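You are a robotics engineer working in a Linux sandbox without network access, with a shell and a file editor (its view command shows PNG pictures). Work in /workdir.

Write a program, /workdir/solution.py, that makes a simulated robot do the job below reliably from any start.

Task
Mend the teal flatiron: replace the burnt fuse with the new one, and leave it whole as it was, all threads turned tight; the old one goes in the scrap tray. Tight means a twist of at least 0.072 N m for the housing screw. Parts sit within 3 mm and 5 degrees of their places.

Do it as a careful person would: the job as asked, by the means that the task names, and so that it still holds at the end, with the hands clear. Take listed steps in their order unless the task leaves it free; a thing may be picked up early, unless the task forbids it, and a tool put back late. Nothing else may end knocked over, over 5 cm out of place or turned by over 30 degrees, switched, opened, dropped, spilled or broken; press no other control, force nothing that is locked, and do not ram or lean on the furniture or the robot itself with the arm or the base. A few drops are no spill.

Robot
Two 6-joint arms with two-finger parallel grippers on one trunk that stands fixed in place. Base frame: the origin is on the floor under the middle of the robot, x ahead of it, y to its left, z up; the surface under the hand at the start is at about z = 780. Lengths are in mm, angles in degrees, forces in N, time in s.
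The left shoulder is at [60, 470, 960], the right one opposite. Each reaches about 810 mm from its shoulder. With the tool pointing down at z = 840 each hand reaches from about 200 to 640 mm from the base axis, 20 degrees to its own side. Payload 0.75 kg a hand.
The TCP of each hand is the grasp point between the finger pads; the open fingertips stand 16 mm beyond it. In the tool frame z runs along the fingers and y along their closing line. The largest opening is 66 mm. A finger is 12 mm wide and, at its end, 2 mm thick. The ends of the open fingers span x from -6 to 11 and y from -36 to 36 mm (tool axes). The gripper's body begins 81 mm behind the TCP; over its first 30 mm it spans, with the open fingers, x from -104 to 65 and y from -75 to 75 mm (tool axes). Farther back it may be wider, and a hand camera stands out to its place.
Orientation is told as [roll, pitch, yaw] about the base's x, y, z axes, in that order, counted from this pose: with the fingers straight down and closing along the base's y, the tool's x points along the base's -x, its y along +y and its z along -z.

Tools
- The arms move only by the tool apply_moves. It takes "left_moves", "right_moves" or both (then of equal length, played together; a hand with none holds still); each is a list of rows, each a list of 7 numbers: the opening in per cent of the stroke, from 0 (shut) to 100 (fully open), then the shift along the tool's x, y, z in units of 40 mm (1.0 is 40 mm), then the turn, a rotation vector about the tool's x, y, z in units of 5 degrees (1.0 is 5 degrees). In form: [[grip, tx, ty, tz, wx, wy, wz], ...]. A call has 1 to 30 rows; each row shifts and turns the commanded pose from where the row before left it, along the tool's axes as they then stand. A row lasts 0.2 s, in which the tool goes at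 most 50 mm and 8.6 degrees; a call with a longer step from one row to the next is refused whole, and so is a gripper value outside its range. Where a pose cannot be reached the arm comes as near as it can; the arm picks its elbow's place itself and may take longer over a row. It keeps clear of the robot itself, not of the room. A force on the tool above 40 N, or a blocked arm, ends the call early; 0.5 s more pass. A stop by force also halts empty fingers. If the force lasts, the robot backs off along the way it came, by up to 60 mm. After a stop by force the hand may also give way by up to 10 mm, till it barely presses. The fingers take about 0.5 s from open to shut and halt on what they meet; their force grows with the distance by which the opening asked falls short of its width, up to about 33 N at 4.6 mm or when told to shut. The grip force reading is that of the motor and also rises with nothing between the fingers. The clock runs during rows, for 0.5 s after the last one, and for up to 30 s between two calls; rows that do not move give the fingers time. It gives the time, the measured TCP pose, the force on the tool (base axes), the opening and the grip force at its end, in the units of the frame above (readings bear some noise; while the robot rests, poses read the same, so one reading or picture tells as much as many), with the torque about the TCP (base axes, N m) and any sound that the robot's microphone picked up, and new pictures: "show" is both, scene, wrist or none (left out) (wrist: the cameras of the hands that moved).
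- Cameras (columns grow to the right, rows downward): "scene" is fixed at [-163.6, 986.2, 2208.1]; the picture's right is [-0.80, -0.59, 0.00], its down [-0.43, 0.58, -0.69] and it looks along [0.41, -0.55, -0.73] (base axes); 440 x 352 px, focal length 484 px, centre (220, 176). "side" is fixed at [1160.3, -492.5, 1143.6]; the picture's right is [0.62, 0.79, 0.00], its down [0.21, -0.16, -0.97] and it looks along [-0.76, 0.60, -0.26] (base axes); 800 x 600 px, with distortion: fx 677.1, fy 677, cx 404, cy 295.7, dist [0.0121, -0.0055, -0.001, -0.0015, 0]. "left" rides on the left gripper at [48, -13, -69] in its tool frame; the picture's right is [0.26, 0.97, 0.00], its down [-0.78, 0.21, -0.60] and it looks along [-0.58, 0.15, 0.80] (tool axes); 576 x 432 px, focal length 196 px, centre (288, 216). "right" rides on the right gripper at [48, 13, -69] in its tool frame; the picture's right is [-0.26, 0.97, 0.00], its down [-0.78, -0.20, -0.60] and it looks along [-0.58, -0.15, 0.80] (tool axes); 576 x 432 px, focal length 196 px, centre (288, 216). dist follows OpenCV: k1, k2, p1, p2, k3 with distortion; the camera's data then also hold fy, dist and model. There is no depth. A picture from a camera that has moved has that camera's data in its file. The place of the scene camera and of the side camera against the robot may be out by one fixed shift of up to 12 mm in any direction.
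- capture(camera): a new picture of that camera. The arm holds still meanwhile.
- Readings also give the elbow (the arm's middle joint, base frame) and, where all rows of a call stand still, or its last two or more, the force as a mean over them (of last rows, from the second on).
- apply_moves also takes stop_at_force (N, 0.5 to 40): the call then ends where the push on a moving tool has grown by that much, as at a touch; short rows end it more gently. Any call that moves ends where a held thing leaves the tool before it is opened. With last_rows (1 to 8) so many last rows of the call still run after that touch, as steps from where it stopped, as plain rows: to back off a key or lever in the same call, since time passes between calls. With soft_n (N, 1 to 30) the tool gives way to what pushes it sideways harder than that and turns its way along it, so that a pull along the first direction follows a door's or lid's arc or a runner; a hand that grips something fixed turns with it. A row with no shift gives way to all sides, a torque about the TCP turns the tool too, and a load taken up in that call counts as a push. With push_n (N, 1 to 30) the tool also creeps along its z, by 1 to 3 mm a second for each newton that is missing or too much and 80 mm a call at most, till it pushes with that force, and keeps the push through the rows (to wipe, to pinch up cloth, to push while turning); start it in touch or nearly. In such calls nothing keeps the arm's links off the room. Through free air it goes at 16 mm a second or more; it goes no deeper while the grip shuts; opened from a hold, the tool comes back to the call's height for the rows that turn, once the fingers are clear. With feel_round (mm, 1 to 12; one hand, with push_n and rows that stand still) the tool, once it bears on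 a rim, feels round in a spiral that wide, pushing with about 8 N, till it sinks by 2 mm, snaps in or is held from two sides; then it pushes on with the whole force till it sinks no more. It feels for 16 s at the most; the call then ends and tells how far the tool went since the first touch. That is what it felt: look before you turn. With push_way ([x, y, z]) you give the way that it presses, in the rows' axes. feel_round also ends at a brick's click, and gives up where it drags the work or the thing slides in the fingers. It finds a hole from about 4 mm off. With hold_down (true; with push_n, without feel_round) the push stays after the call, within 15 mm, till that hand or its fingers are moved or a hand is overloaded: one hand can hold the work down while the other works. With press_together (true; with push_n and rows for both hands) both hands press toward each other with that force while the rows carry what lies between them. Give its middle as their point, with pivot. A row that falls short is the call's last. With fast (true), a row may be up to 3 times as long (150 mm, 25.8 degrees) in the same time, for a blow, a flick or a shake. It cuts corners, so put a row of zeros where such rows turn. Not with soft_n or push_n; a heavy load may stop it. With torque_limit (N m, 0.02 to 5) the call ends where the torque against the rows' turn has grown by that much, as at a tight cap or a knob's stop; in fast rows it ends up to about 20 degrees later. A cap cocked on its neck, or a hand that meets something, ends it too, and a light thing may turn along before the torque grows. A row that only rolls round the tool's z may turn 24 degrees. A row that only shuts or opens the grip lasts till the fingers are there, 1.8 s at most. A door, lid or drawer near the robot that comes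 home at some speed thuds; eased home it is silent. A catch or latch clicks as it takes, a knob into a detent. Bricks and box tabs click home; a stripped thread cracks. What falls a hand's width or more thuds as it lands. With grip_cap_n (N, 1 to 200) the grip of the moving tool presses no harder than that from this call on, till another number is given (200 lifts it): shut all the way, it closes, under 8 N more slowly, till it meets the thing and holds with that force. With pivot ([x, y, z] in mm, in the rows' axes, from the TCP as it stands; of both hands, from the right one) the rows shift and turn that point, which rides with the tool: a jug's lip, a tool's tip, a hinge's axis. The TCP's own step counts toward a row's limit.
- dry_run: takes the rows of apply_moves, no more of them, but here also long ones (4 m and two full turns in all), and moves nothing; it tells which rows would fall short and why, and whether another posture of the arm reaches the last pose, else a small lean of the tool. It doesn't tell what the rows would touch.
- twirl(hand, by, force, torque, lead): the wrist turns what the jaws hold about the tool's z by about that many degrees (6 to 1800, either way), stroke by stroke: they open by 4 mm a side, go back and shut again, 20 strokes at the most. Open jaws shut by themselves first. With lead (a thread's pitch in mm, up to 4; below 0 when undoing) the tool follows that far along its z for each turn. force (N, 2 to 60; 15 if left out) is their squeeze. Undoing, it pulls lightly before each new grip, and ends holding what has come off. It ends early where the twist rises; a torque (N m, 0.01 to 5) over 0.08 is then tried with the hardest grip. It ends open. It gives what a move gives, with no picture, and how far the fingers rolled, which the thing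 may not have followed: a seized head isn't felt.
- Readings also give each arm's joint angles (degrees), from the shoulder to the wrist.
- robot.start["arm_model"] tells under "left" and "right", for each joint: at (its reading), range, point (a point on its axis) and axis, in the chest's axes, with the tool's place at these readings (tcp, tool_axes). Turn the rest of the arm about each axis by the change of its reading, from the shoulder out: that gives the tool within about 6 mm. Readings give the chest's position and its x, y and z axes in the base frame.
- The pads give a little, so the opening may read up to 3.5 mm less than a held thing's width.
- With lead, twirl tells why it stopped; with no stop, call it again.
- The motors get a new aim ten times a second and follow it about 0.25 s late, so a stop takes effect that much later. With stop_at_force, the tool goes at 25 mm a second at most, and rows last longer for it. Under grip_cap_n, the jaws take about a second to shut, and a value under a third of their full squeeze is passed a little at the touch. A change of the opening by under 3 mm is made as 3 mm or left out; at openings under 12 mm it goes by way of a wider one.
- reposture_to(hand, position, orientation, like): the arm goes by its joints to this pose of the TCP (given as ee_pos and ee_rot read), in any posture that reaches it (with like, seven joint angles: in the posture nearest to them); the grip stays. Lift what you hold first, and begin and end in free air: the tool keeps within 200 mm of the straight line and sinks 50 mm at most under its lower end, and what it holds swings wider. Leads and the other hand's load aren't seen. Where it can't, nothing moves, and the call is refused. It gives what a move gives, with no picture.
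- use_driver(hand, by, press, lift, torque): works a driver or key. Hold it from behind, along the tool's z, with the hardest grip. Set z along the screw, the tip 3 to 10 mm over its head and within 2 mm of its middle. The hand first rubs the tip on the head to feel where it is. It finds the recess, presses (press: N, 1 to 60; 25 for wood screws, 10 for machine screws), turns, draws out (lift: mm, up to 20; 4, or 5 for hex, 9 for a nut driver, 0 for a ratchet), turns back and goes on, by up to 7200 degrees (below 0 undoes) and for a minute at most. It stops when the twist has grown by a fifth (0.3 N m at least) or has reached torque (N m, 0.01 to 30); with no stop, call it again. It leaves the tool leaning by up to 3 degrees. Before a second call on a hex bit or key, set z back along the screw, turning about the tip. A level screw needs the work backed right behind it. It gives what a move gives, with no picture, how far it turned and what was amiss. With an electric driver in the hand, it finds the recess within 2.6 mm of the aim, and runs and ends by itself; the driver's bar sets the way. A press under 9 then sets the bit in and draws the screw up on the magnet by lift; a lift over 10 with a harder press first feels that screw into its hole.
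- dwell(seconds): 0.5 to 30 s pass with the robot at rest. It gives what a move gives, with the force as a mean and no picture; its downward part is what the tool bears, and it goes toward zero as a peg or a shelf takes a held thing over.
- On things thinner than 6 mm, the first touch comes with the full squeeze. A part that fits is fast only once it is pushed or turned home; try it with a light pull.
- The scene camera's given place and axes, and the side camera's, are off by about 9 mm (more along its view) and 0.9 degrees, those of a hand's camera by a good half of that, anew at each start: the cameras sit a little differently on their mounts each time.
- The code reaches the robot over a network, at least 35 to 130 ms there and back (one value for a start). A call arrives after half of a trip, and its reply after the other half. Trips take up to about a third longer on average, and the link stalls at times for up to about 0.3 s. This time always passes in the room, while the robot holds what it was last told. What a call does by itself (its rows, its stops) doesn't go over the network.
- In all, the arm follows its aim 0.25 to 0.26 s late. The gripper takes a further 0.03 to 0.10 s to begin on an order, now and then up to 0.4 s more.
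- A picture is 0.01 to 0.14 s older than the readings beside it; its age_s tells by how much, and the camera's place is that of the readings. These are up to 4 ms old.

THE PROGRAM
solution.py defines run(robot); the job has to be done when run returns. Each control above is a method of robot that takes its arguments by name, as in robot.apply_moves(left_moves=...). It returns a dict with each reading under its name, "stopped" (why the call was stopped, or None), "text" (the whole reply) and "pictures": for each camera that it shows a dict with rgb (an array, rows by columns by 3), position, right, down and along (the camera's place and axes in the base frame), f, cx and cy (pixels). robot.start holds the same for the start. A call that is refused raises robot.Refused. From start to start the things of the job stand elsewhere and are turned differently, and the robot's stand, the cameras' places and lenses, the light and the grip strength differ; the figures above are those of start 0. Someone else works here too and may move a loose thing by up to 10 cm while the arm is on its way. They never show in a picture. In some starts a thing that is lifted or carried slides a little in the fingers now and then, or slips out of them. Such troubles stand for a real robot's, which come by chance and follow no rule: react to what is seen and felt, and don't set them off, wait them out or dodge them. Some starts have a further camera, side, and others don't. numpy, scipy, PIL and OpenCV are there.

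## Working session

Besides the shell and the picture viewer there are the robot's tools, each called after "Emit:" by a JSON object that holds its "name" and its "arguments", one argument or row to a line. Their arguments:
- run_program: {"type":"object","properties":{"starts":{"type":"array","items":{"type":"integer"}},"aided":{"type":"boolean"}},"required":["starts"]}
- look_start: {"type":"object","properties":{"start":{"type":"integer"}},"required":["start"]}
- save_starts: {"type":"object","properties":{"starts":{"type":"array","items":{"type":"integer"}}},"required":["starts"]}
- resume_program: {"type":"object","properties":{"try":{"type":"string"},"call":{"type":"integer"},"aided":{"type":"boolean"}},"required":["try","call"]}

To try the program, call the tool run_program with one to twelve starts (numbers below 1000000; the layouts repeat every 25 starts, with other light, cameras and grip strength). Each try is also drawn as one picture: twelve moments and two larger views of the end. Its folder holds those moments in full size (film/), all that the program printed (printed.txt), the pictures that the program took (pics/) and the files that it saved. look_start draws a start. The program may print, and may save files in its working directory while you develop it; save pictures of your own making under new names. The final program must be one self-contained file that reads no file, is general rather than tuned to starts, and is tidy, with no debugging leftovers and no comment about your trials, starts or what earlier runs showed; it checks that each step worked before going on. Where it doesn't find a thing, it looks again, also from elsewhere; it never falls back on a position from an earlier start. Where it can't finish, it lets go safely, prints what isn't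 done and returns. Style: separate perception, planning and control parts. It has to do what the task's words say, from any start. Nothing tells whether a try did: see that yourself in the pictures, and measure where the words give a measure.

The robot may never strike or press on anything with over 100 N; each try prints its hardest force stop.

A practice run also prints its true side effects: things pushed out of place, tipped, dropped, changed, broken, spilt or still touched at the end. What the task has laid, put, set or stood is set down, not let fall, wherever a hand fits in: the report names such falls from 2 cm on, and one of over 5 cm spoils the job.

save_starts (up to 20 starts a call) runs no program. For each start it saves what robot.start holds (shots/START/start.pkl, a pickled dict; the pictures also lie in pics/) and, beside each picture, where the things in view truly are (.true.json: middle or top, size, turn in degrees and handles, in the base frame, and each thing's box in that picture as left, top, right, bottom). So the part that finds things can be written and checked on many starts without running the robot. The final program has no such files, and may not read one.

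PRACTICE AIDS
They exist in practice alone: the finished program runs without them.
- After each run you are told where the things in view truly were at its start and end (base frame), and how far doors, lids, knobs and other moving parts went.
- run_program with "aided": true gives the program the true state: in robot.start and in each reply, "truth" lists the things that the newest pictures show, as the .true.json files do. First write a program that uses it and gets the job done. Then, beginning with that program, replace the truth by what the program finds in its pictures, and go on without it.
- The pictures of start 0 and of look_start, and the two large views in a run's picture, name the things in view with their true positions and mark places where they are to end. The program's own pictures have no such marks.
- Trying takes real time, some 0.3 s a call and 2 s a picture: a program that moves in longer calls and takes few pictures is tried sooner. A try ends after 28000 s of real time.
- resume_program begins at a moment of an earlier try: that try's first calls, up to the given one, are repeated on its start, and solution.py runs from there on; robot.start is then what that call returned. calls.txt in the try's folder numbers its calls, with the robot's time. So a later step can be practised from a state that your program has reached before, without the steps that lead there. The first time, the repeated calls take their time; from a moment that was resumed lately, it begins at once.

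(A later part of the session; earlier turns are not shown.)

```bash
cd /workdir; cat src/d_plan.py
```

```text
PAD_X, TIP_Z = 3.4, 16.7
TIP_CORNERS = box((-1.5, 8.4), (0,), (TIP_Z,))
FARTHEST = 596.0

# Where the pads go on a part: the point between them, how far past the TCP that lies, the headings
# that the tool's x may take, the width read when it is held and the opening to come with.
Hold = namedtuple("Hold", "touch depth headings width opening")
Grip = namedtuple("Grip", "arm pose hold lean rotation helper", defaults=[None])
Move = namedtuple("Move", "grip pose")
Stance = namedtuple("Stance", "arm end lean toward swing")


class Part(Thing):
    """A part of the iron, and how it is handled.

    way_out: the shifts by which it leaves its seat. mouth: the height over the seat at which it first
    meets its guides. snap: the push that takes it home. turns: the turns at which it fits. anchors: spots
    at which the other hand may hold the iron down while the part is pulled out.
    """

    def __init__(self, name, shapes, holds, way_out, mouth, snap=0, turns=(0,), anchors=()):
        super().__init__(shapes, np.eye(4), name)
        self.holds, self.way_out = holds, np.array(way_out, float)
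        self.mouth, self.snap, self.turns, self.anchors = mouth, snap, turns, anchors

    def seats(self, iron_pose):
        return [moved(iron_pose, self.middle, np.array([0, 0, 0, 0, 0, angle])) for angle in self.turns]


def iron_parts():
    fuse_holds = [Hold((FUSE_X, 0, 20.5), 13, (0, 180), 35.0, 48), Hold((FUSE_X, 0, 20.5), 13, (90, -90), 11.5, 27)]
    handle = [(x, 0, HANDLE_TOP) for x in (-65, -45, -25, -5)]
    parts = [
        Part("heel rest", [HEEL], [Hold((np.mean(HEEL_FACES), 0, 96), 2, (90, -90), 13.5, 27)],
             [(0, 0, 25), (-12, 0, 40), (-20, 0, 66)], 20, snap=21, anchors=handle),
        Part("housing", [HOUSING], [Hold((-17, 0, 123), 0, (0, 180), 29.5, 46)], [(0, 0, 54)], 42),
        Part("tank", [TANK], [Hold((-18, side * 32, 51.5), 10.5, (0, 180), 32.5, 45) for side in (1, -1)],
             [(0, 0, 40)], 15),
        Part("skirt", [SKIRT], [Hold((-18, 0, 38.5), 10.5, (0, 180), 27.3, 42)], [(0, 0, 62)], 32),
        Part("burnt fuse", [BURNT_FUSE], fuse_holds, [(0, 0, 30)], 3, turns=(0, 180)),
        Part("new fuse", [NEW_FUSE], fuse_holds, [(0, 0, 30)], 3, snap=17, turns=(0, 180)),
        Part("needle", [NEEDLE], [Hold((NEEDLE_X, 0, 74), 10, (0, 30, -30), 21.5, 36)], [(0, 0, 25)], 3, snap=16,
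             anchors=handle)]
    return {part.name: part for part in parts}


def aimed(point, distance, lean, toward, roll=0.0):
    """The tool pointing at a point from a distance; it leans toward a heading, which its x takes too."""
    rotation = turn([0, 0, toward + 180]) @ TOOL_DOWN @ turn([0, -lean, 0]) @ turn([0, 0, roll])
    return frame(point, rotation) @ frame((0, 0, -distance))


def touching(tool, point):
    """The tool, turned as it is, with the lowest corner of its shut fingertips on a point."""
    tips = apply(tool, TIP_CORNERS)
    return shifted(tool, point - tips[tips[:, 2].argmin()])


def hand_of(tool, gap):
    return fingers_of(tool, gap) + [Thing([PALM], tool)]


def clearance(movers, obstacles, enough=40.0):
    """The least distance between two sets of things, below zero where they overlap."""
    least = enough
    for mover, obstacle in itertools.product(movers, obstacles):
        for one, other in ((mover, obstacle), (obstacle, mover)):
            points = apply(inverse(other.pose) @ one.pose, np.vstack([shape.skin for shape in one.shapes]))
            for shape in other.shapes:
                close = points[((points > shape.low - enough) & (points < shape.high + enough)).all(1)]
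                for solid in shape.solids if len(close) else ():
                    least = min(least, (close @ solid.planes[:, :3].T + solid.planes[:, 3]).max(1).min())
    return least


def reachable(arm, pose, farthest=FARTHEST):
    if not 230 < arm.calibration.stretch(pose) <= farthest:
        return False
    q = arm.calibration.joints(pose)
    return bool((q > arm.chain.low + 7).all() and (q < arm.chain.high - 7).all() and q[4] > 12)


def within_reach(arm, pose):
    """A pose drawn toward the shoulder as far as the arm needs."""
    inward = unit((arm.chain.shoulder - pose[:3, 3]) * (1, 1, 0))
    for _ in range(100):
        if arm.calibration.stretch(pose) <= FARTHEST:
            break
        pose = shifted(pose, 4 * inward)
    return pose


def bearing(arm, point):
    """The heading from a point to the arm's shoulder."""
    way = arm.chain.shoulder - point
    return np.degrees(np.arctan2(way[1], way[0]))


def rest_pose(arm):
    return aimed(arm.chain.shoulder * (1, 1.05, 1) + (250, 0, 120), 0, 0, 180)


def stance_pose(stance, iron_pose, height, roll):
    """The tool with its fingertips a height over the deck, round a screw's head.

    The head lies next to the axis of the roll, or the strokes would drag the iron. The tool leans so that
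    the corner of the fingertips at that axis is the low one.
    """
    tool = aimed((0, 0, 0), 0, stance.lean, stance.toward, 180)
    spot = apply(tool, (1.0, 0, TIP_Z - 1.5))
    shift = SCREWS[stance.end] - spot[0], -spot[1], DECK + height - apply(tool, TIP_CORNERS)[:, 2].min()
    return iron_pose @ shifted(tool, shift) @ frame(rotation=turn([0, 0, roll]))


class Planner:
    """Chooses arms, grips, places and ways from what is known of the bench."""

    LEANS = (0, 8, 14, 20, 26, 32, -10, -20, 38, 45)
    STANCES = (16, 18, 20, 23, 26, 29, 32, 35, 38, 41, 44)
    LIFT = np.array([[0.0, 0.0, 50.0]])

    def __init__(self, bench, arms):
        self.bench, self.arms = bench, arms

    def obstacles(self, *left_out):
        return self.bench.others(*left_out) + [Thing([BACKDROP], self.bench.board.pose)]

    def overhead(self, *left_out):
        """What a travelling hand keeps clear of."""
        return self.obstacles(*left_out) + [Thing([ODDS_AND_ENDS], self.bench.board.pose)]

    def nearest_first(self, point):
        return sorted(self.arms, key=lambda arm: np.linalg.norm(point - arm.chain.shoulder))

    # Ways and viewpoints

    def route(self, arm, goal, held=None, grip_pose=None):
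        """Joint angles along a clear way to a pose, or None."""
        obstacles, start = self.overhead(held), arm.pose
        obstacles += [Thing([OTHER_HAND], other.pose) for other in self.arms if other is not arm]

        def room(q):
            tool = arm.calibration.tool(q)
            load = [held.at(tool @ inverse(grip_pose))] if held else []
            free = clearance(hand_of(tool, max(arm.gap, arm.opening)) + load, obstacles, 22 + arm.doubt)
            return free - arm.doubt, tool[:3, 3]

        def straight(a, b):
            count = int(np.linalg.norm(offset(a, b)) / 22) + 1
            return [arm.calibration.joints(blend(a, b, (k + 1) / count)) for k in range(count)]

        def swung(a, b):
            first, last = arm.calibration.joints(a), arm.calibration.joints(b)
            count = int(max(np.abs(last - first).max() / 7, np.abs(last - first)[:3].max() / 3)) + 1
            return list(np.linspace(first, last, count + 1)[1:])

        ends = [room(arm.q), room(arm.calibration.joints(goal))]
        levels = [0, *(max(start[2, 3], goal[2, 3]) + np.array([0, 25, 50, 80, 120, 170]))]
        for (widening, most), inward, level in itertools.product(((0.15, 20), (0, 20), (0, 5)), (0, 60, 130), levels):
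            over = [within_reach(arm, raised(pose, level - pose[2, 3])) if level else pose for pose in (start, goal)]
            middle = arm.calibration.tool(np.mean([arm.calibration.joints(pose) for pose in over], axis=0))
            middle = shifted(middle, inward * unit((arm.chain.shoulder - middle[:3, 3]) * (1, 1, 0)))
            path = (straight(start, over[0]) + swung(over[0], middle) + swung(middle, over[1]) + straight(over[1], goal))
            if all(free >= min([most] + [end - 1.5 + widening * np.linalg.norm(place - at) for end, at in ends])
                   for free, place in map(room, path)):
                return path
        return None

    def overview(self, arm, point, distances=(240, 180, 300), turned=0):
        """A pose from which the arm's camera sees the surroundings of a point, or None."""
        for lean, distance in itertools.product((0, 15, 30, 45), distances):
            pose = aimed(point, distance, lean, bearing(arm, point) + turned)
            if reachable(arm, pose, 585) and clearance(hand_of(pose, 66), self.overhead()) > 30:
                return pose
        return None

    def shown(self, arm, thing, pose, opening):
        """The outline of a thing as the arm's camera would see it from a pose."""
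        view = View(arm.picture, arm.calibration, arm.calibration.joints(pose), opening)
        return Outline(view, thing, self.bench.others(thing) + [self.bench.board] + view.fingers)

    def close_ups(self, thing, at_work):
        """Arms and poses for a close look at a thing, those that show most of it first."""
        options = []
        for arm, turned in itertools.product(self.arms, (0, 70, -70)):
            pose = self.overview(arm, thing.place, (70 + thing.size / 2, 170, 240), turned)
            if pose is not None:
                worth = self.shown(arm, thing, pose, arm.STROKE).worth.sum()
                options.append((worth * (1.5 if arm in at_work else 1), arm, pose))
        return [option[1:] for option in sorted(options, key=lambda option: -option[0])]

    def lookouts(self, wanted, radius, at_work):
        """Overviews, each the one that shows most of the board's cells that are still wanted, with its aim."""
        board, options = self.bench.board, []
        places = apply(board.pose, self.bench.map.cells[::4, ::4].reshape(-1, 3))
        for x, y, turned, arm in itertools.product(range(-330, 331, 110), (-150, -50, 50), (0, 70, -70), self.arms):
            point = apply(board.pose, (x, y, 0))
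            pose = self.overview(arm, point, turned=turned)
            if pose is not None:
                view = View(arm.picture, arm.calibration, arm.calibration.joints(pose), arm.STROKE)
                rays = unit(places - view.eye)
                shown = view.inside(view.project(places), 25) & (np.abs(places - point) < radius - 15).all(1)
                shown &= cast(view.eye, rays, self.bench.others() + view.fingers)[3] < 0
                options.append((arm, pose, point, shown * rays[:, 2] ** 2))
        weights = wanted(places)
        while options:
            gains = [shown @ weights * (1.5 if arm in at_work else 1) for arm, _, _, shown in options]
            arm, pose, point, shown = options.pop(int(np.argmax(gains)))
            weights = weights * (1 - 0.95 * np.sqrt(shown))
            yield arm, pose, point

    def vantage(self, arm, thing, tool, opening):
        """Of some poses over a working pose, the one whose picture will tell a thing's place best."""
        best = None
        for rise in (45, 80, 120, 170):
            pose = within_reach(arm, raised(tool, rise))
            if reachable(arm, pose) and clearance(hand_of(pose, opening), self.obstacles()) > 4:
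                outline = self.shown(arm, thing, pose, opening)
                doubt = outline.doubt(thing, Bench.LYING)
                cost = doubt[0] + doubt[1] + np.radians(doubt[5]) * thing.size / 3 + 0.002 * rise
                cost += len(outline.points) < thing.fewest_edges
                if best is None or cost < best[0]:
                    best = cost, pose

    def calibration_poses(self, arm, count):
        """Views of the iron that between them tell the most of the arm's errors, in a short round."""
        calibration, options = arm.calibration, []
        steps = np.diag(calibration.SPREAD) * 0.01
        for x, distance, lean, aside, roll in itertools.product((-70, 50), (150, 240), (0, 20, 38), (-50, 0, 50),
                                                                (-85, 0, 85)):
            point = apply(self.bench.iron.pose, (x, 0, 55))
            pose = aimed(point, distance, lean, bearing(arm, point) + aside, roll)
            if reachable(arm, pose, 585) and clearance(hand_of(pose, 66), self.overhead(), 45) >= 45:
                q = calibration.joints(pose)
                change = [offset(calibration.camera(q), calibration.camera(q, calibration.values + s)) for s in steps]
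                options.append((pose, q, np.transpose(change) / 0.01 / np.array([[1.0]] * 3 + [[0.3]] * 3)))
        covariance, chosen = np.eye(len(steps)), []
        while options and len(chosen) < count:
            gains = [np.linalg.slogdet(np.eye(6) + change @ covariance @ change.T)[1] for _, _, change in options]
            chosen.append(options.pop(int(np.argmax(gains))))
            covariance = np.linalg.inv(np.linalg.inv(covariance) + chosen[-1][2].T @ chosen[-1][2])
        poses, q = [], arm.q
        while chosen:
            pose, q, _ = chosen.pop(int(np.argmin([np.abs(option[1] - q).max() for option in chosen])))
            poses.append(pose)
        return poses

    # Grips

    def can_hold(self, grip, part, pose, way, obstacles):
        """Whether the arm can hold a part by a grip where it lies, and along the shifts of a way."""
        tool = pose @ grip.pose
        if not all(reachable(grip.arm, shifted(tool, shift)) for shift in list(way[::-1]) + [np.zeros(3)]):
            return False
        *fingers, palm = hand_of(tool, grip.hold.opening)
        return (clearance(fingers, obstacles, 5) > -1 and clearance([palm], obstacles + [part.at(pose)], 10) > 5
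                and self.over_board(tool))

    def over_board(self, tool):
        """Whether the hand's body stays above whatever may lie on the board."""
        return apply(tool, PALM.corners)[:, 2].min() > self.bench.board.pose[2, 3] + 30

    def way_out(self, part):
        return part.way_out @ self.bench.iron.pose[:3, :3].T

    def grips(self, part, pose, way, obstacles):
        """The grips that serve for a part at a pose, the most upright first."""
        arms = self.nearest_first(apply(pose, part.middle))
        for hold, lean, arm in itertools.product(part.holds, self.LEANS, arms):
            for toward in hold.headings:
                tool = aimed(hold.touch, hold.depth, lean, toward) @ frame((-PAD_X, 0, 0))
                grip = Grip(arm, tool, hold, lean, tool[:3, :3])
                if self.can_hold(grip, part, pose, way, obstacles):
                    yield grip

    def without(self, part):
        """The obstacles to handling a part: all but itself and what sits on it in the iron."""
        iron, shapes = self.bench.iron, self.bench.iron.shapes
        below = shapes[:shapes.index(part.shapes[0])] if part.shapes[0] in shapes else shapes
        return [Thing(below, iron.pose)] + self.obstacles(iron, part)

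    def first_grips(self, part):
        """The grips by which a part can be taken from where it is now."""
        seated = part not in self.bench.loose
        pose, way = (self.bench.iron.pose, self.way_out(part)) if seated else (part.pose, self.LIFT)
        return sorted(self.grips(part, pose, way, self.without(part)), key=self.awkwardness)

    def awkwardness(self, grip):
        return self.LEANS.index(grip.lean) + 2.5 * (grip.hold.width < 12)

    def steadying_poses(self, part, arm):
        """Poses in which an arm can hold the iron down next to a part, the best first."""
        options, obstacles = [], self.without(part)
        for spot, lean, aside, roll in itertools.product(part.anchors, (25, 38, 50, 62), (0, 35, -35), (0, 90, -90, 180)):
            point = apply(self.bench.iron.pose, spot)
            tool = touching(aimed(point, 0, lean, bearing(arm, point) + aside, roll), point)
            if (reachable(arm, tool, 588) and reachable(arm, raised(tool, 45)) and self.over_board(tool)
                    and clearance(hand_of(raised(tool, 8), 0), obstacles, 10) > 7
                    and clearance([Thing([PALM], tool)], obstacles, 20) > 15):
                options.append((lean + 0.2 * abs(aside) + 0.05 * abs(roll) + 0.5 * abs(spot[0] - part.middle[0]), tool))
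        return [tool for _, tool in sorted(options, key=lambda option: option[0])]

    def steadied_first(self, part, grips):
        """Those grips first that leave room for the other hand to hold the iron down, each with its pose for that."""
        poses, rest = {}, []
        for grip in grips:
            helper = next(arm for arm in self.arms if arm is not grip.arm)
            if helper not in poses:
                poses[helper] = [] if part in self.bench.loose else self.steadying_poses(part, helper)
            busy = [Thing([PALM], shifted(self.bench.iron.pose @ grip.pose, shift))
                    for shift in [(0, 0, 0), (0, 0, 80), self.way_out(part)[-1]]]
            busy += fingers_of(self.bench.iron.pose @ grip.pose, grip.hold.opening)
            tool = next((tool for tool in poses[helper]
                         if all(clearance([Thing([OTHER_HAND], tool)], [thing], 12) > 10 for thing in busy)), None)
            if tool is None:
                rest.append(grip)
            else:
                yield grip._replace(helper=(helper, inverse(self.bench.iron.pose) @ tool))
        yield from rest

    def stance(self, end):
        """How to stand over a screw: as upright as reach and the handle allow, with the widest swing."""
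        iron = self.bench.iron
        outward = 0 if end == "nose" else 180
        obstacles = self.obstacles(iron) + [Thing([HANDLE, NEEDLE], iron.pose)]
        options = itertools.product(self.STANCES, (22.5, 18, 14),
                                    (0, 12, -12, 22, -22, 32, -32, 40, -40, 50, -50))
        for lean, swing, aside in sorted(options, key=lambda o: o[0] - 0.9 * o[1] + 0.05 * abs(o[2])):
            for arm in self.nearest_first(apply(iron.pose, (SCREWS[end], 0, 0))):
                stance = Stance(arm, end, lean, outward + aside, min(swing, 30 - 0.4 * lean))
                poses = [stance_pose(stance, iron.pose, 0, side * stance.swing) for side in (1, -1, 0)]
                if all(reachable(arm, raised(pose, 15), 590) and clearance(hand_of(pose, 14), obstacles, 10) > 4.3
                       for pose in poses):
                    return stance
        return None

    # Places

    def spots(self, part, taken, margin=11):
        """Poses at which a part can stand on the bare board, the snuggest first."""
        chart = self.bench.map
        free = chart.bare.copy()
        for thing in taken:
            free &= ~chart.covered(thing, 3)
        centre = np.array(free.shape) // 2
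        origin = apply(self.bench.board.pose, chart.cells[tuple(centre)])
        found, overhang = [], max(0.2 * (part.size - 225), -15)
        for yaw in heading(self.bench.board.pose) + np.arange(0, 360, 30):
            thing = part.at(self.bench.laid(part, origin, yaw))

            def count(cells, width, beyond):
                stamp = chart.covered(thing, width).astype(np.float32)
                padded = np.pad(cells.astype(np.float32), np.c_[centre, free.shape - centre - 1], constant_values=beyond)
                return cv2.matchTemplate(padded, stamp, cv2.TM_CCORR)

            fits = (count(~free, margin, 0) < 0.5) & (count(free & False, -overhang, 1) < 0.5)
            room = count(free, 50, 0)
            found += [(room[i, j], yaw, apply(self.bench.board.pose, chart.cells[i, j]))
                      for i, j in 2 * np.argwhere(fits[::2, ::2])]
        return [self.bench.laid(part, place, yaw) for _, yaw, place in sorted(found, key=lambda spot: spot[0])]

    def parking(self, parts, later=()):
        """A grip and a spot for the first of some parts, such that the others find room too; or None."""
        jobs = [(part, list(itertools.islice(self.steadied_first(part, self.first_grips(part)), 8))) for part in parts]
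        hands = [thing for part in list(parts) + list(later) for grip in self.first_grips(part)[:1]
                 for thing in hand_of((part if part in self.bench.loose else self.bench.iron).pose @ grip.pose, 50)]
        order = sorted(range(len(jobs)), key=lambda k: -jobs[k][0].size)
        budget = [60]

        def arrange(moves, parked, used):
            if len(moves) == len(jobs):
                return moves
            part, grips = jobs[order[len(moves)]]
            budget[0] -= 1
            spots = self.spots(part, self.bench.others(part) + parked)
            obstacles = self.obstacles(part) + parked
            for grip in grips:
                tried = []
                for pose in spots:
                    if budget[0] < 0 or len(tried) == 3:
                        break
                    if (all(np.linalg.norm(offset(pose, other)) > 45 for other in tried)
                            and self.can_hold(grip, part, pose, self.LIFT, obstacles)
                            and clearance(used, [part.at(pose)], 20) > 12):
                        tried.append(pose)
                        plan = arrange(moves + [Move(grip, pose)], parked + [part.at(pose)],
                                       used + hand_of(pose @ grip.pose, 50))
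                        if plan:
                            return plan
            return None

        plan = arrange([], [], hands)
        if plan is None and len(parts) > 1:
            return self.parking(parts[:-1], later)
        return plan and plan[order.index(0)]

    def carry(self, part, goals, way):
        """The move that takes a part to one of some goals, or else to where another grip can take it on."""
        obstacles, grips = self.without(part), self.first_grips(part)
        for grip, goal in itertools.product(grips, goals):
            if self.can_hold(grip, part, goal, way, obstacles):
                return Move(grip, goal), True
        onward = sorted((grip for goal in goals[::max(len(goals) // 4, 1)]
                         for grip in self.grips(part, goal, way, obstacles)),
                        key=self.awkwardness)
        obstacles = self.obstacles(part)
        for margin, most in ((22, 2), (22, 6), (12, 6), (10, 40)):
            for pose in self.spots(part, self.bench.others(part), margin)[::-1]:
                if any(self.can_hold(grip, part, pose, self.LIFT, obstacles) for grip in onward[:most]):
                    for grip in grips[:most]:
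                        if self.can_hold(grip, part, pose, self.LIFT, obstacles):
                            return Move(grip, pose), False
        return None, False
```

```bash
cd /workdir; cat src/e_arm.py; cat dev/trace.py dev/e44.py dev/build.sh
```

```text
class Mishap(Exception):
    """A step did not work out. It may at another try, after a new look."""


class Caught(Mishap):
    """A part does not come out of the iron."""


class Stuck(Exception):
    """The job cannot go on."""


class Arm:
    """One arm, moved in true poses, with the joints' friction made up for."""

    LEADS = np.array([[0.12, -0.2, 0.1, 0.1, 0.25, 0.15], [-0.14, -0.4, -0.7, -0.15, -0.4, -0.2]])
    JUMP = np.array([0.04, 0.1, 0.15, 0.12, 0.12, 0.15])
    MOST_PULL = np.array([1.2, 3.0, 2.5, 1.5, 2.2, 2.2])
    SHOULDER_LOAD = -2.1
    STRAIGHTEST = 4.0
    STROKE = 66.0

    def __init__(self, robot, side):
        self.robot, self.side = robot, side
        start = robot.start
        self.chain = Chain(start["arm_model"][side], np.array(start["chest position"]).round())
        self.sounds = ""
        self.take(start)
        self.picture = start["pictures"][side]
        axes = np.array([self.picture["right"], self.picture["down"], self.picture["along"]]).T
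        camera = frame(self.picture["position"], Rotation.from_matrix(axes).as_matrix())
        self.calibration = Calibration(self.chain, inverse(self.read_pose) @ camera)
        self.doubt = 25.0
        self.gains = np.ones(3)
        self.command = self.q.copy()
        self.opening = min(self.gap, self.STROKE)

    def take(self, reply):
        """Keeps the readings of a reply."""
        self.reply = reply
        self.read_pose = pose_of_reading(reply[self.side + "_ee_pos"], reply[self.side + "_ee_rot"])
        q = self.chain.joints_of(reply[self.side + "_joint angles"])
        pose, jacobian = self.chain.forward(q, True)
        weights = np.array([0.4, 0.4, 0.4, 1, 1, 1])
        system = np.vstack([jacobian * weights[:, None], np.eye(6)])
        self.q = q + np.linalg.lstsq(system, np.r_[offset(pose, self.read_pose) * weights, np.zeros(6)], rcond=None)[0]
        self.force = np.array(reply.get(self.side + "_mean force", reply[self.side + "_force"]))
        self.gap = reply[self.side + "_finger_gap"]
        self.sounds += "".join(line for line in reply["text"].splitlines() if "heard" in line)

    @property
    def pose(self):
        return self.calibration.tool(self.q)

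    @property
    def popped(self):
        """Whether the last catch that was heard let go."""
        return "pop" in self.sounds.rpartition("snap")[2]

    def view(self):
        self.picture = self.robot.capture(camera=self.side)["pictures"][self.side]
        view = View(self.picture, self.calibration, self.q.copy(), self.gap)
        view.develop(self.gains)
        return view

    def lead(self, q, direction):
        """How far each command has to run ahead of its joint to move it in the given direction."""
        lead = np.where(direction > 0, self.LEADS[0], self.LEADS[1])
        if direction[1] < 0:
            lead[1] += self.SHOULDER_LOAD * np.hypot(*(self.chain.forward(q)[:2, 3] - self.chain.shoulder[:2])) / 500
        return lead

    @property
    def idle(self):
        """The command at which friction holds every joint still."""
        return self.q + (self.lead(self.q, -np.ones(6)) + self.LEADS[0]) / 2

    def resync(self):
        """Makes the robot's commanded pose the one kept here, with no joint pulling."""
        command = self.idle
        pose = self.chain.forward(command)
        angles = Rotation.from_matrix(pose[:3, :3] @ TOOL_DOWN).as_euler("xyz", degrees=True)
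        with contextlib.suppress(self.robot.Refused):
            self.take(self.robot.reposture_to(hand=self.side, position=pose[:3, 3].tolist(),
                                              orientation=angles.tolist(), like=self.reply[self.side + "_joint angles"]))
            self.command = command

    def send(self, rows, **options):
        """Sends rows of opening (mm), shift (mm) and turn (degrees). Returns why the robot stopped early, or None."""
        rows = (np.array(rows, float) / np.r_[self.STROKE / 100, 40, 40, 40, 5, 5, 5]).round(7).tolist()
        for first in range(0, len(rows), 30):
            self.take(self.robot.apply_moves(**{self.side + "_moves": rows[first:first + 30]}, **options))
            if self.reply["stopped"]:
                self.command = self.q.copy()
                return self.reply["stopped"]
        return None

    def play(self, commands, rest=1, **options):
        """Sends joint commands, one a row, and some rows at rest."""
        poses = [self.chain.forward(self.command)]
        for command in commands:
            self.command = np.clip(command, self.chain.low + 1, self.chain.high - 1)
            self.command[2] = max(command[2], self.chain.crank + self.STRAIGHTEST)
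            last, pose = poses[-1], self.chain.forward(self.command)
            gap = offset(last, pose)
            pieces = int(max(np.linalg.norm(gap[:3]) / 48, np.linalg.norm(gap[3:]) / 8.4)) + 1
            poses += [blend(last, pose, (i + 1) / pieces) for i in range(pieces)]
        steps = [inverse(a) @ b for a, b in zip(poses, poses[1:])] + [np.eye(4)] * rest
        return self.send([np.r_[self.opening, step[:3, 3], turn_of(step)] for step in steps], **options)

    def follow(self, path):
        """Moves through joint angles, one set a row."""
        commands, lead, turned_at = [], self.command - self.q, self.q.copy()
        for q in path:
            moving = np.abs(q - turned_at) > 0.06
            lead = np.where(moving, self.lead(q, q - turned_at), lead)
            turned_at = np.where(moving, q, turned_at)
            commands.append(q + lead)
        return self.play(commands)

    def line(self, target, step=20.0):
        """Moves straight to a pose, by so many mm a row."""
        start = self.pose
        gap = offset(start, target)
        count = int(max(np.linalg.norm(gap[:3]) / step, np.linalg.norm(gap[3:]) / 7.0)) + 1
        return self.follow([self.calibration.joints(blend(start, target, (i + 1) / count)) for i in range(count)])

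    def nudge(self, target, tolerance=(0.5, 0.5, 1.0)):
        """One correction toward a pose, by those joints that help more than their stick-slip harms."""
        scale = 1 / np.r_[tolerance, 0.9, 0.9, 0.6]
        error = offset(self.pose, target) * scale
        jacobian = self.chain.forward(self.q, True)[1] * scale[:, None]
        best = None
        for used in itertools.product((True, False), repeat=6):
            used = np.array(used)
            change = np.zeros(6)
            change[used] = np.linalg.lstsq(jacobian[:, used], error, rcond=None)[0]
            cost = np.sum((jacobian @ change - error) ** 2) + np.sum((jacobian[:, used] * self.JUMP[used]) ** 2) * 0.5
            if used.any() and (best is None or cost < best[0]):
                best = cost, change, used
        _, change, used = best
        wanted = self.q + change + self.lead(self.q, change) - np.sign(change) * self.JUMP
        further = self.command + change * 0.8
        command = np.where(change > 0, np.maximum(wanted, further), np.minimum(wanted, further))
        command = np.where(used, command, self.command)
        return self.play([np.clip(command, self.idle - self.MOST_PULL, self.idle + self.MOST_PULL)])

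    def settle(self, target, tolerance=(0.5, 0.5, 1.5), tries=6):
        """Corrects the pose until the readings show it within the tolerance (mm along x, y, z)."""
        for _ in range(tries):
            if (np.abs(offset(self.pose, target)) < np.r_[tolerance, 0.9, 0.9, 0.6]).all() or self.force[2] > 12:
                break
            self.nudge(target, tolerance)

    def roll(self, angle, **options):
        return self.play([self.command + (0, 0, 0, 0, 0, angle)], **options)

    def sink(self, target, beyond=0.0, step=3.0, bearing=5.0, free=None):
        """Goes down to a pose, or beyond it, in short steps and well centred, until the hand bears on something.

        Returns the height over the pose at which it ends, and whether it bears.
        """
        forces, height = [], np.inf
        for _ in range(60):
            before, height = height, self.pose[2, 3] - target[2, 3]
            if free is not None and height < 3 and self.force[2] > free + bearing:
                return height, True
            if height + beyond < (0.7 if before - height > 0.15 else 1.6):
                break
            stopped = self.nudge(raised(target, max(height - step, -beyond)))
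            forces.append(self.force[2])
            if stopped or forces[-1] > (min(np.median(forces[:3]), 2.0) if free is None else free + 2) + bearing:
                return self.pose[2, 3] - target[2, 3], True
        return self.pose[2, 3] - target[2, 3], False

    def grip(self, opening, rest=2):
        self.opening = opening
        return self.play([], rest)

    def press(self, force):
        """Pushes straight down for a moment. The command is not known after that, until a resync."""
        self.send([np.r_[self.opening, np.zeros(6)]] * 8, push_n=force, push_way=(-self.pose[2, :3]).tolist())
        self.command = self.q.copy()

    def strokes(self, count, angle, opening, **options):
        """Opens, rolls back, shuts and rolls on by an angle, so many times; ends shut."""
        def rows(grip, roll):
            pieces = max(2, int(np.ceil(abs(roll) / 23)))
            return [[grip, 0, 0, 0, 0, 0, share] for share in [0] + [roll / pieces] * pieces + [0]]
        self.opening = 0.0
        return self.send((rows(opening, -angle) + rows(0, angle)) * count, **options)


# ---- development trace (not part of the final program) ----
import re, pickle, builtins, time, traceback, os, copy
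np.set_printoptions(precision=1, suppress=True, linewidth=220)
_logf = open('log.txt', 'w'); _D = [0]; _J = [None]; _N = [0]; _CALLS = [0]; _T = [0.0]
def log(*a): builtins.print('%6.1f %4d' % (_T[0], _CALLS[0]), ' ' * _D[0] + ' '.join(str(x) for x in a), file=_logf, flush=True)
def _p(pose):
    return '%s y%.1f t%.1f' % (pose[:3, 3], heading(pose), np.degrees(np.arccos(min(abs(pose[2, 2]), 1))))
def _s(a):
    if isinstance(a, Arm): return a.side
    if isinstance(a, Part): return a.name
    if isinstance(a, Thing): return 'iron' if SOLEPLATE in a.shapes else 'tray' if TRAY in a.shapes else 'thing'
    if isinstance(a, Grip): return 'grip(%s lean %s w %s hd %.0f)' % (a.arm.side, a.lean, a.hold.width, heading(a.pose))
    if isinstance(a, Move): return 'move(%s -> %s)' % (_s(a.grip), _p(a.pose))
    if isinstance(a, Stance): return 'stance(%s %s lean %s to %s sw %s)' % (a.arm.side, *a[1:])
    if isinstance(a, View): return 'v%d' % getattr(a, 'n', -1)
    if isinstance(a, np.ndarray) and a.shape == (4, 4): return _p(a)
    if isinstance(a, (list, tuple)): return '[' + ','.join(_s(x) for x in a[:4]) + ('..' if len(a) > 4 else '') + ']'
    if isinstance(a, (float, np.floating)): return '%.2f' % a
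    return str(a)
def _wrap(cls, name, after=None, before=True):
    f = getattr(cls, name, None)
    if f is None: return
    def g(self, *a, **k):
        if before: log('>' + name, *map(_s, a))
        _D[0] += 1; t = time.process_time()
        try: r = f(self, *a, **k)
        finally: _D[0] -= 1
        if after:
            x = after(self, a, r); t = time.process_time() - t
            log('<' + name, x, '(cpu %.1f)' % t if t > 1.5 else '')
        return r
    setattr(cls, name, g)
def _arm(A, T=None):
    o = A.reply
    return '%s %s F%s tz %.3f gap %.1f' % (A.pose[:3, 3], '' if T is None else 'e%s' % offset(T, A.pose), A.force, np.dot(o[A.side + '_ft_torque'], A.pose[:3, 2]), A.gap)
_take = Arm.take; _SEEN = {}
def _take2(self, reply):
    _take(self, reply); _T[0] = reply['time_s']
    x = [l for l in reply['text'].splitlines() if 'heard' in l]
    for l in reply['text'].splitlines():
        key = re.sub(r'[-0-9., \[\]]+', '#', l)[:60]; _SEEN[key] = _SEEN.get(key, 0) + 1
        if not re.match(r'(time_s|left_|right_|chest|truth|heard)', l) and _SEEN[key] < 6: log('TEXT', l[:260])
    if x or reply['stopped']: log('!!', x, (reply['stopped'] or '')[:160], 'F', self.force)
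Arm.take = _take2
_CENTRES = {'skirt': (0, 0, 26), 'tank': (-15, 0, 42.5), 'housing': (-1, 0, 82), 'heel rest': (-117, 0, 64), 'soleplate': (-15, 0, 30), 'new fuse': (-72, 0, 19.5), 'burnt fuse': (-72, 0, 19.5)}
class _Counted:
    def __init__(self, robot): self._r = robot; self.start = robot.start; self.Refused = robot.Refused; self.last = None
    def __getattr__(self, n):
        f = getattr(self._r, n)
        def g(*a, **k):
            if time.time() - _W > _LIMIT: raise _Done()
            _CALLS[0] += 1; r = f(*a, **k); self.last = r; return r
        return g
_view = Arm.view
VIEWS = []
def _shapes(thing): return [next((n for n, v in globals().items() if v is s), None) or next('HEADS.' + e for e, v in HEADS.items() if v is s) for s in thing.shapes]
def _view2(self):
    v = _view(self); v.n = _N[0]; _N[0] += 1
    truth = self.robot.last.get('truth') or []; J = _J[0]
    d = dict(side=self.side, q=self.q.copy(), gap=self.gap, values=self.calibration.values.copy(), mount=self.calibration.mount, gains=self.gains.copy(), truth=truth,
             pic={k: x for k, x in self.picture.items() if k != 'rgb'}, iron=(_shapes(J.iron), J.iron.pose.copy()), board=J.bench.board.pose.copy(),
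             loose=[(t.name, _shapes(t), t.pose.copy()) for t in J.bench.loose], held=J.held and J.held.name, t=_T[0], call=_CALLS[0])
    VIEWS.append(d); pickle.dump((self.robot.start['arm_model'], VIEWS), open('views.pkl', 'wb'))
    if _SAVE_PICS: cv2.imwrite('v%03d.png' % v.n, self.picture['rgb'][..., ::-1])
    out = []
    for t in truth:
        key = next((k for k in ('soleplate', 'screw', 'needle') if k in t['name'] and 'driver' not in t['name']), None) or next((p.name for p in J.bench.loose if p.name in t['name']), None)
        if key and 'centre' in t and _LAST.get((key, round(t['centre'][1] / 60))) != (t['centre'], t.get('yaw'), t.get('tilt')):
            _LAST[key, round(t['centre'][1] / 60)] = (t['centre'], t.get('yaw'), t.get('tilt')); out.append('%s %s y%s t%s' % (key, [round(x) for x in t['centre']], t.get('yaw'), t.get('tilt')))
    log('VIEW', v.n, self.side, '| '.join(out))
    return v
_LIMIT = 4800; _W = time.time(); _LAST = {}; _SAVE_PICS = False
Arm.view = _view2
_Sighting = Bench.sighting
def _sighting(self, thing, views, spread, pose=None, **o):
    s = _Sighting(self, thing, views, spread, pose, **o); ref = thing.pose if pose is None else pose
    if not _QUIET[0]: log('sight', _s(thing), 'q%.2f n%d' % (s.quality, s.count), 'd', np.r_[apply(s.pose, thing.middle) - apply(ref, thing.middle), offset(ref, s.pose)[3:]], 'sd', s.doubt)
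    return s
Bench.sighting = _sighting; _QUIET = [0]
_seek = Bench.seek
def _seek2(self, thing, *a, **k):
    _QUIET[0] += 1
    try: r = _seek(self, thing, *a, **k)
    finally: _QUIET[0] -= 1
    log('seek', _s(thing), r, *( (thing.place, 'y%.1f' % heading(thing.pose)) if r else ())); return r
Bench.seek = _seek2
for _n in 'search pick set_down release insert stand_over turn_screw lost close_on bring draw_out'.split(): _wrap(Job, _n)
_wrap(Job, 'travel', lambda s, a, r: _s(a[0]) + ' ' + _arm(a[0], a[1]), False)
_wrap(Job, 'locate', lambda s, a, r: '%s %s %s' % (_s(a[0]), a[0].place, _p(a[0].pose)), False)
_wrap(Job, 'calibrate', lambda s, a, r: '%s %s iron %s board %s' % (a[0].side, a[0].calibration.values, _p(s.iron.pose), _p(s.bench.board.pose)))
_wrap(Job, 'ready', lambda s, a, r: _arm(a[0].arm, stance_pose(a[0], s.iron.pose, 0, a[1])), False)
for _n in ('stands_out', 'resists'): _wrap(Job, _n, lambda s, a, r: '%s %s turned %.2f' % (a[1:], r, s.out[a[0].end]), False)
_wrap(Job, 'pick', lambda s, a, r: _arm(a[1].arm), False)
_wrap(Job, 'back_off', lambda s, a, r: _arm(a[0]), False)
for _n in ('parking', 'carry', 'stance'): _wrap(Planner, _n, lambda s, a, r: _s(r), False)
_wrap(Arm, 'settle', lambda s, a, r: _arm(s, a[0]), False)
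_wrap(Arm, 'sink', lambda s, a, r: _s(r) + ' ' + _arm(s, a[0]), False)
for _n in ('grip', 'press', 'strokes', 'shift'): _wrap(Arm, _n, lambda s, a, r: _s(a) + ' ' + _arm(s), False)
_fh = find_head
def find_head(view, place, *a):
    r = _fh(view, place, *a); log('head', r if r is None else (r - place)[:2], 'in tool', r if r is None else apply(inverse(view.tool), r)); return r
_resync = Arm.resync
def _resync2(self):
    q, c, p = self.q.copy(), self.command.copy(), self.pose; _resync(self); d = offset(p, self.pose)
    if np.abs(d).max() > 1.5 or np.abs(c - self.idle).max() > 2.5 or (c == self.command).all(): log('resync', self.side, 'lead was', c - q, 'moved', d, 'REFUSED' * bool((c == self.command).all()))
Arm.resync = _resync2
_wrap(Job, 'weigh_up', lambda s, a, r: '%s F%s' % (offset(s._g0, s.grip.pose), s.grip.arm.force), False); _wu = Job.weigh_up
def _wu2(self): self._g0 = self.grip.pose; return _wu(self)
Job.weigh_up = _wu2
_cand = candidates
def candidates(*a, **k):
    r = _cand(*a, **k)
    if not _QUIET[0]: log('cands', ['%.2f %s' % (s, apply(p, a[1].middle)[:2].round()) for s, p in r])
    return r
MOVES = []; _play = Arm.play
def _play2(self, commands, rest=1, **o):
    q0, c0 = self.q.copy(), self.command.copy(); r = _play(self, commands, rest, **o)
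    MOVES.append((_CALLS[0], self.side, q0, c0, len(commands), self.q.copy(), self.command.copy(), self.force.copy(), _AIM[0])); _AIM[0] = None
    if len(MOVES) % 20 == 0: pickle.dump(MOVES, open('moves.pkl', 'wb'))
    return r
Arm.play = _play2; _nudge = Arm.nudge; _AIM = [None]
def _nudge2(self, target, *a, **k):
    _AIM[0] = self.calibration.joints(target); return _nudge(self, target, *a, **k)
Arm.nudge = _nudge2
for _c in (Mishap, Stuck):
    def _init(self, *a): Exception.__init__(self, *a); log('**', type(self).__name__, *a)
    _c.__init__ = _init
_steps = Job.steps
class _Done(BaseException): pass
def _steps2(self):
    def one(name, f):
        def g():
            if _UNTIL and _UNTIL in name: raise _Done()
            log('==', name, 'wall %.0f' % (time.time() - _W)); return f()
        return name, g
    return [one(*s) for s in _steps(self)]
Job.steps = _steps2; _UNTIL = None
def run(robot):
    global _W
    _W = time.time()
    job = _J[0] = Job(_Counted(robot))
    m = re.search(r'start(\d+)', os.getcwd()); job.n = int(m.group(1)) if m else int(sum(robot.start['left_ee_pos']) * 10); log('cwd', os.getcwd(), job.n)
    try: job.run()
    except _Done: pass
    except Exception: log(traceback.format_exc()); print(traceback.format_exc()[-500:])
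    log('== end wall %.0f' % (time.time() - _W))
# probes of the screw's resistance (data only)
_ss = Job.sight_screw
def _probe(self, stance, limit):
    A = stance.arm; tz = lambda: np.dot(A.reply[A.side + '_ft_torque'], A.pose[:3, 2])
    A.roll(-22); A.grip(0, 3); g = A.gap; t0 = tz(); q0 = A.q[5]
    st = A.roll(22, torque_limit=limit); t1, l1, q1 = tz(), A.command[5] - A.q[5], A.q[5]
    A.grip(self.STROKE_OPENING, 2); t2, q2 = tz(), A.q[5]
    if st: A.roll(q0 + 22 - q2); A.resync()
    return 'lim %.3f %s gap %.1f rolled %.1f lead %.2f spring %.2f tz %.2f %.2f %.2f Fz %.1f' % (limit, 'TRIP' if st else 'free', g, q1 - q0, l1, q2 - q1, t0, t1, t2, A.force[2])
def _ss2(self, stance):
    _ss(self, stance); A = stance.arm
    if getattr(self, 'up', False) and self.out[stance.end] < 3 and A.force[2] > 1.5 and A.pose[2, 3] - stance_pose(stance, self.iron.pose, 0, 0)[2, 3] < 4:
        r = turn_of(inverse(stance_pose(stance, self.iron.pose, 0, 0)) @ A.pose)[2]; A.roll(11 - r)
        for lim in (0.02, 0.04): log('PROBE', stance.end, 'out %.2f' % self.out[stance.end], _probe(self, stance, lim))
        A.roll(r - 11)
Job.sight_screw = _ss2; _du = Job.do_up
def _du2(self, end):
    self.up = True
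    try: return _du(self, end)
    finally: self.up = False
Job.do_up = _du2
#!/bin/bash
# build.sh [extra dev files...]: solution.py = src/*.py + extras
cd /workdir; cat src/*.py "$@" > solution.py; python3 -m py_compile solution.py && wc -l solution.py
```

```bash
cd /workdir; sed -n 1,330p src/f_job.py
```

```text
class Job:
    """The steps of the repair."""

    TRIES = 5
    THREAD, PITCH, SPARE_TURNS = 6.25, 0.8, 0.7
    STROKE_OPENING = 13.5
    HEAVY = 8.5

    def __init__(self, robot):
        self.arms = [Arm(robot, side) for side in ("left", "right")]
        self.parts = iron_parts()
        whole = [SOLEPLATE, BURNT_FUSE, SKIRT, TANK, HOUSING, *HEADS.values(), NEEDLE, HEEL]
        self.bench = Bench(Thing(whole, frame((430, 60, 790)), "iron"))
        self.iron, self.tray = self.bench.iron, Thing([TRAY], np.eye(4), "scrap tray")
        self.planner = Planner(self.bench, self.arms)
        self.at_work = list(self.arms)
        self.held = self.grip = self.helper = None
        self.out = dict.fromkeys(SCREWS, 0.0)

    def steps(self):
        heel, housing, tank, skirt, old, new, needle = self.parts.values()
        return [
            ("find the iron, the new fuse and the scrap tray", self.survey),
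            ("take the heel rest off", lambda: self.take_off(heel, [housing, tank, skirt])),
            ("free the needle", lambda: self.free_needle(needle)),
            ("undo the nose screw", lambda: self.undo("nose")),
            ("undo the rear screw", lambda: self.undo("rear")),
            ("take the housing off", lambda: self.open_up(housing, [tank, skirt])),
            ("take the tank off", lambda: self.take_off(tank, [skirt])),
            ("take the skirt off", lambda: self.take_off(skirt, [])),
            ("put the burnt fuse in the scrap tray", lambda: self.scrap(old)),
            ("fit the new fuse", lambda: self.put_on(new)),
            ("put the skirt on", lambda: self.put_on(skirt)),
            ("put the tank on", lambda: self.put_on(tank)),
            ("put the housing on", lambda: self.put_on(housing)),
            ("turn the nose screw tight", lambda: self.do_up("nose")),
            ("turn the rear screw tight", lambda: self.do_up("rear")),
            ("push the needle home", lambda: self.seat_needle(needle)),
            ("put the heel rest on", lambda: self.put_on(heel))]

    def run(self):
        steps = self.steps()
        try:
            while steps:
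                self.attempt(steps[0][1])
                steps.pop(0)
        except (Stuck, self.arms[0].robot.Refused) as trouble:
            print("Stopped:", trouble)
            print("Not done:", "; ".join(name for name, _ in steps))
        try:
            self.let_go()
            self.use(None)
        except (Mishap, Stuck) as trouble:
            print("The hands are not at rest:", trouble)

    def attempt(self, step):
        for tries_left in range(self.TRIES)[::-1]:
            try:
                self.let_go()
                return step()
            except Mishap as mishap:
                if not tries_left:
                    raise Stuck(mishap)

    # Moving

    def use(self, arm):
        """Sends the other arm to rest, unless it holds the iron."""
        for other in [other for other in self.at_work if other not in (arm, self.helper)]:
            self.travel(other, rest_pose(other))
            self.at_work.remove(other)
        if arm and arm not in self.at_work:
            self.at_work.append(arm)

    def travel(self, arm, goal):
        carrying = self.held and self.grip.arm is arm
        path = self.planner.route(arm, goal, *((self.held, self.grip.pose) if carrying else ()))
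        if path is None:
            raise Mishap("no clear way for the %s hand" % arm.side)
        self.check(arm, arm.follow(path))
        arm.resync()

    def check(self, arm, stopped=None):
        """Makes sure that a move went through and that what is carried is still there."""
        if self.held and self.grip.arm is arm:
            self.held.pose = arm.pose @ inverse(self.grip.pose)
            if arm.gap < self.grip.hold.width - 4:
                self.lost()
        if stopped:
            arm.resync()
            raise Mishap(stopped)

    def lost(self):
        part, arm = self.held, self.grip.arm
        self.held = None
        part.pose = self.bench.laid(part, part.place, heading(part.pose))
        arm.resync()
        raise Mishap("the %s slipped from the fingers" % part.name)

    def back_off(self, arm, height=45):
        self.check(arm, arm.line(within_reach(arm, raised(arm.pose, height)), 12))

    # Looking

    def look(self, arm, pose=None):
        if pose is not None:
            self.use(arm)
            self.travel(arm, pose)
        view = arm.view()
        arm.gains = arm.gains * view.balance(self.bench.board, self.bench.others())
        self.bench.map.update(view, self.bench.others())
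        return view

    def overviews(self, points):
        """Views from above of one point after another."""
        for point, turned in points:
            for arm in self.planner.nearest_first(point):
                pose = self.planner.overview(arm, point, turned=turned)
                if pose is not None:
                    arm.opening = arm.STROKE
                    yield self.look(arm, pose)
                    break

    def search(self, thing, near, spread=70.0):
        """Looks for a thing round a place, and then farther and farther from it."""
        def wanted(places):
            return 1 / (1 + (np.linalg.norm(places - near, axis=1) / spread) ** 4)

        for arm, pose, point in itertools.islice(self.planner.lookouts(wanted, 170, self.at_work), 12):
            arm.opening = arm.STROKE
            view = self.look(arm, pose)
            guess = thing.at(self.bench.laid(thing, point, 0))
            found = candidates([view], guess, self.bench.board, self.bench.others(thing), 170, thing.headings)
            for score, pose in found[:2]:
                if score > max(0.35, 0.8 * found[0][0]) and self.inspect(thing, pose):
                    return
        raise Stuck("the %s is nowhere to be seen" % thing.name)

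    def inspect(self, thing, pose):
        """Looks from close by whether a thing lies about at a pose."""
        known, thing.pose = thing.pose, pose
        for arm, pose in self.planner.close_ups(thing, self.at_work)[:1]:
            if self.bench.seek(thing, [self.look(arm, pose)], 25, thing.headings):
                return True
        thing.pose = known
        return False

    def locate(self, thing, arm, tool, opening):
        """Looks at a thing from over the pose at which the hand is to work on it."""
        before, arm.opening = thing.pose, opening
        pose = self.planner.vantage(arm, thing, tool, opening)
        if pose is None:
            raise Mishap("no place to look from")
        view = self.look(arm, pose)
        if not (self.bench.confirm(thing, [view]) or self.bench.seek(thing, [view], 40, range(-24, 25, 8))):
            self.search(thing, thing.place)
            raise Mishap("the %s was not where it had been" % thing.name)
        if np.linalg.norm(thing.place - apply(before, thing.middle)) > 9 or abs(offset(before, thing.pose)[5]) > 7:
            raise Mishap("the %s has moved" % thing.name)

    def survey(self):
        for arm in self.arms:
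            arm.resync()
        self.find_iron()
        views = [view for arm in self.at_work + [arm for arm in self.arms if arm not in self.at_work]
                 for view in self.calibrate(arm)]
        self.bench.map.bare[:] = False
        for view in views:
            self.bench.map.update(view, [self.iron])
        self.bench.loose = []
        for thing in (self.tray, self.parts["new fuse"]):
            self.search(thing, apply(self.bench.board.pose, (-200, -50, 0)), 170)
            self.bench.loose.append(thing)

    def find_iron(self):
        for x, y in ((430, 90), (430, -90), (450, 300), (450, -300), (560, 120), (560, -120), (300, 0)):
            point = np.array([x, y, 800.0])
            arm = self.planner.nearest_first(point)[0]
            self.use(arm)
            self.iron.pose = self.bench.board.pose = frame((x, y, 790))
            for radius in (220, 70):
                pose = within_reach(arm, aimed(point, 270, 22, bearing(arm, point)))
                self.check(arm, arm.line(pose, 30))
                if not self.bench.seek(self.iron, [arm.view()], radius, spread=Bench.UNSURE):
                    break
                point = self.iron.place * (1, 1, 0) + (0, 0, 800)
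                self.iron.pose = self.bench.laid(self.iron, point, heading(self.iron.pose))
            else:
                self.bench.board.pose = self.iron.pose
                return
        raise Stuck("the iron is nowhere to be seen")

    def calibrate(self, arm):
        """Learns an arm's errors from views of the iron, the board and its own fingers."""
        first = not any(other.calibration.values.any() for other in self.arms)
        board, iron, views, found = self.bench.board, self.iron, [], []
        free = (15, 15, 8, 0.01, 0.01, 4) if first else (0.01,) * 6
        for k, pose in enumerate(self.planner.calibration_poses(arm, 8)):
            arm.opening = (66.0, 36.0, 66.0, 16.0)[k % 4]
            view, known = self.look(arm, pose), iron.pose
            if self.bench.seek(iron, [view], 50, (-6, 0, 6), Bench.UNSURE):
                views.append(view)
                found += self.bench.sighting(iron, [view], Bench.UNSURE, reaches=(3, 2)).outlines
                iron.pose = known
                calibrate(arm.calibration, [found], [], [iron], [free], 30)
                calibrate(arm.calibration, [found], [], [iron], [free], 3)
                board.pose = iron.pose if first else board.pose
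        if len(views) < 5:
            raise Mishap("too few views of the iron")
        for reach, finger_reach in ((8, 14), (6, 10), (4, 6), (3, 4), (2, 3), (2, 2)):
            outlines = [[Outline(view, thing, [other] + view.fingers).search(reach) for view in views]
                        for thing, other in ((iron, board), (board, iron))]
            fingers = [(Outline(view, view.fingers[k], [view.fingers[1 - k]]).search(finger_reach), k)
                       for view in views for k in (0, 1)]
            calibrate(arm.calibration, outlines, fingers, [iron, board], [free, free], 0.5 * finger_reach)
            if first:
                board.pose = raised(board.pose, iron.pose[2, 3] - board.pose[2, 3])
        if self.bench.sighting(iron, views, (0.01,) * 6, reaches=(2,)).quality < 0.6:
            raise Mishap("the views of the iron do not agree")
        arm.doubt = 0.0
        return views

    # Taking and putting

    def pick(self, part, grip):
        """Grips a part where it lies or sits and lifts it clear."""
        if part in self.bench.loose:
            self.close_on(part, grip)
            self.held, self.grip = part, grip
            return self.back_off(grip.arm, self.planner.LIFT[0, 2])
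        with self.steadied(grip):
            self.close_on(self.iron, grip)
            self.draw_out(part, grip)

    @contextlib.contextmanager
    def steadied(self, grip):
        """Has the other hand hold the iron down meanwhile, if the grip calls for it."""
        if grip.helper is None:
            yield
            return
        arm, tool = grip.helper
        self.locate(self.iron, arm, self.iron.pose @ tool, 20)
        tool, arm.opening = self.iron.pose @ tool, 0.0
        try:
            self.check(arm, arm.line(raised(tool, 30)))
            self.check(arm, arm.line(raised(tool, 10), 6))
            height, bears = arm.sink(tool, beyond=7, step=4, bearing=8, free=0.0)
            if not bears or abs(height) > 5:
                raise Mishap("the %s hand does not get to hold the iron" % arm.side)
            self.helper, self.bench.hands = arm, [Thing([OTHER_HAND], arm.pose)]
            yield
        finally:
            self.helper, self.bench.hands = None, []
            self.back_off(arm)
            self.use(grip.arm)

    def draw_out(self, part, grip):
        """Lifts a gripped part out of the iron; puts it back if the iron hangs on it."""
        arm, start = grip.arm, grip.arm.pose
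        part.pose = self.iron.pose
        self.iron.shapes = [shape for shape in self.iron.shapes if shape not in part.shapes]
        self.bench.loose.append(part)
        self.held, self.grip = part, grip
        self.check(arm, arm.line(raised(start, 20), 3))
        caught = arm.force[2] < -self.HEAVY or BURNT_FUSE in part.shapes and not arm.popped
        if HOUSING in part.shapes:
            self.weigh_up()
            caught = caught or np.linalg.norm(offset(grip.pose, self.grip.pose)[3:]) > 4
        if caught:
            arm.sink(start, step=5)
            self.leave_in_seat()
            raise Caught("the %s does not come free" % part.name)
        for shift in self.planner.way_out(part):
            self.check(arm, arm.line(shifted(start, shift), 5))

    def leave_in_seat(self):
        part = self.held
        self.release()
        self.bench.loose.remove(part)
        self.iron.shapes += part.shapes

    def recheck(self, arm, thing):
        if not self.bench.confirm(thing, [self.look(arm)], Bench.CLOSE):
            self.back_off(arm, 25)
            raise Mishap("the %s is not where it was" % thing.name)

    def close_on(self, thing, grip):
        arm, hold = grip.arm, grip.hold
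        arm.sounds = ""
        self.locate(thing, arm, thing.pose @ grip.pose, hold.opening)
        self.check(arm, arm.line(raised(thing.pose @ grip.pose, 30)))
        self.check(arm, arm.line(raised(thing.pose @ grip.pose, 18), 6))
        self.recheck(arm, thing)
        tool = thing.pose @ grip.pose
        arm.settle(raised(tool, 18), (0.7, 0.7, 3))
        height, _ = arm.sink(tool, step=6)
        if height < 2.5:
            arm.settle(tool, (0.5, 0.5, 1.2), 4)
            arm.grip(0, 3)
            if abs(arm.gap - hold.width) < 2.5:
                return
            arm.grip(hold.opening)
        self.back_off(arm)
        raise Mishap("the fingers did not get hold")

    def weigh_up(self):
        """Measures how the held part lies in the fingers. Returns the view."""
        part, grip = self.held, self.grip
        self.check(grip.arm)
        view = self.look(grip.arm)
        closing = np.abs(grip.pose[:3, 1])
        spread = np.r_[3 - 2.3 * closing, 2 + 4 * closing]
        for scale, reaches in ((1, (8, 5, 3, 2)), (2.5, (20, 14, 9, 5, 3, 2))):
            seen = self.bench.sighting(part, [view], spread * scale, reaches=reaches, pivot=np.array(grip.hold.touch))
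            if seen.quality > 0.5:
                part.pose = seen.pose
                self.grip = grip._replace(pose=inverse(seen.pose) @ view.tool)
                break
        return view

    def release(self):
        """Opens the fingers, draws the hand up and leaves the part where the hand had it."""
        part, grip, arm = self.held, self.grip, self.grip.arm
        self.check(arm)
        self.held = None
        arm.resync()
        arm.grip(grip.hold.opening, 3)
        self.back_off(arm)
```

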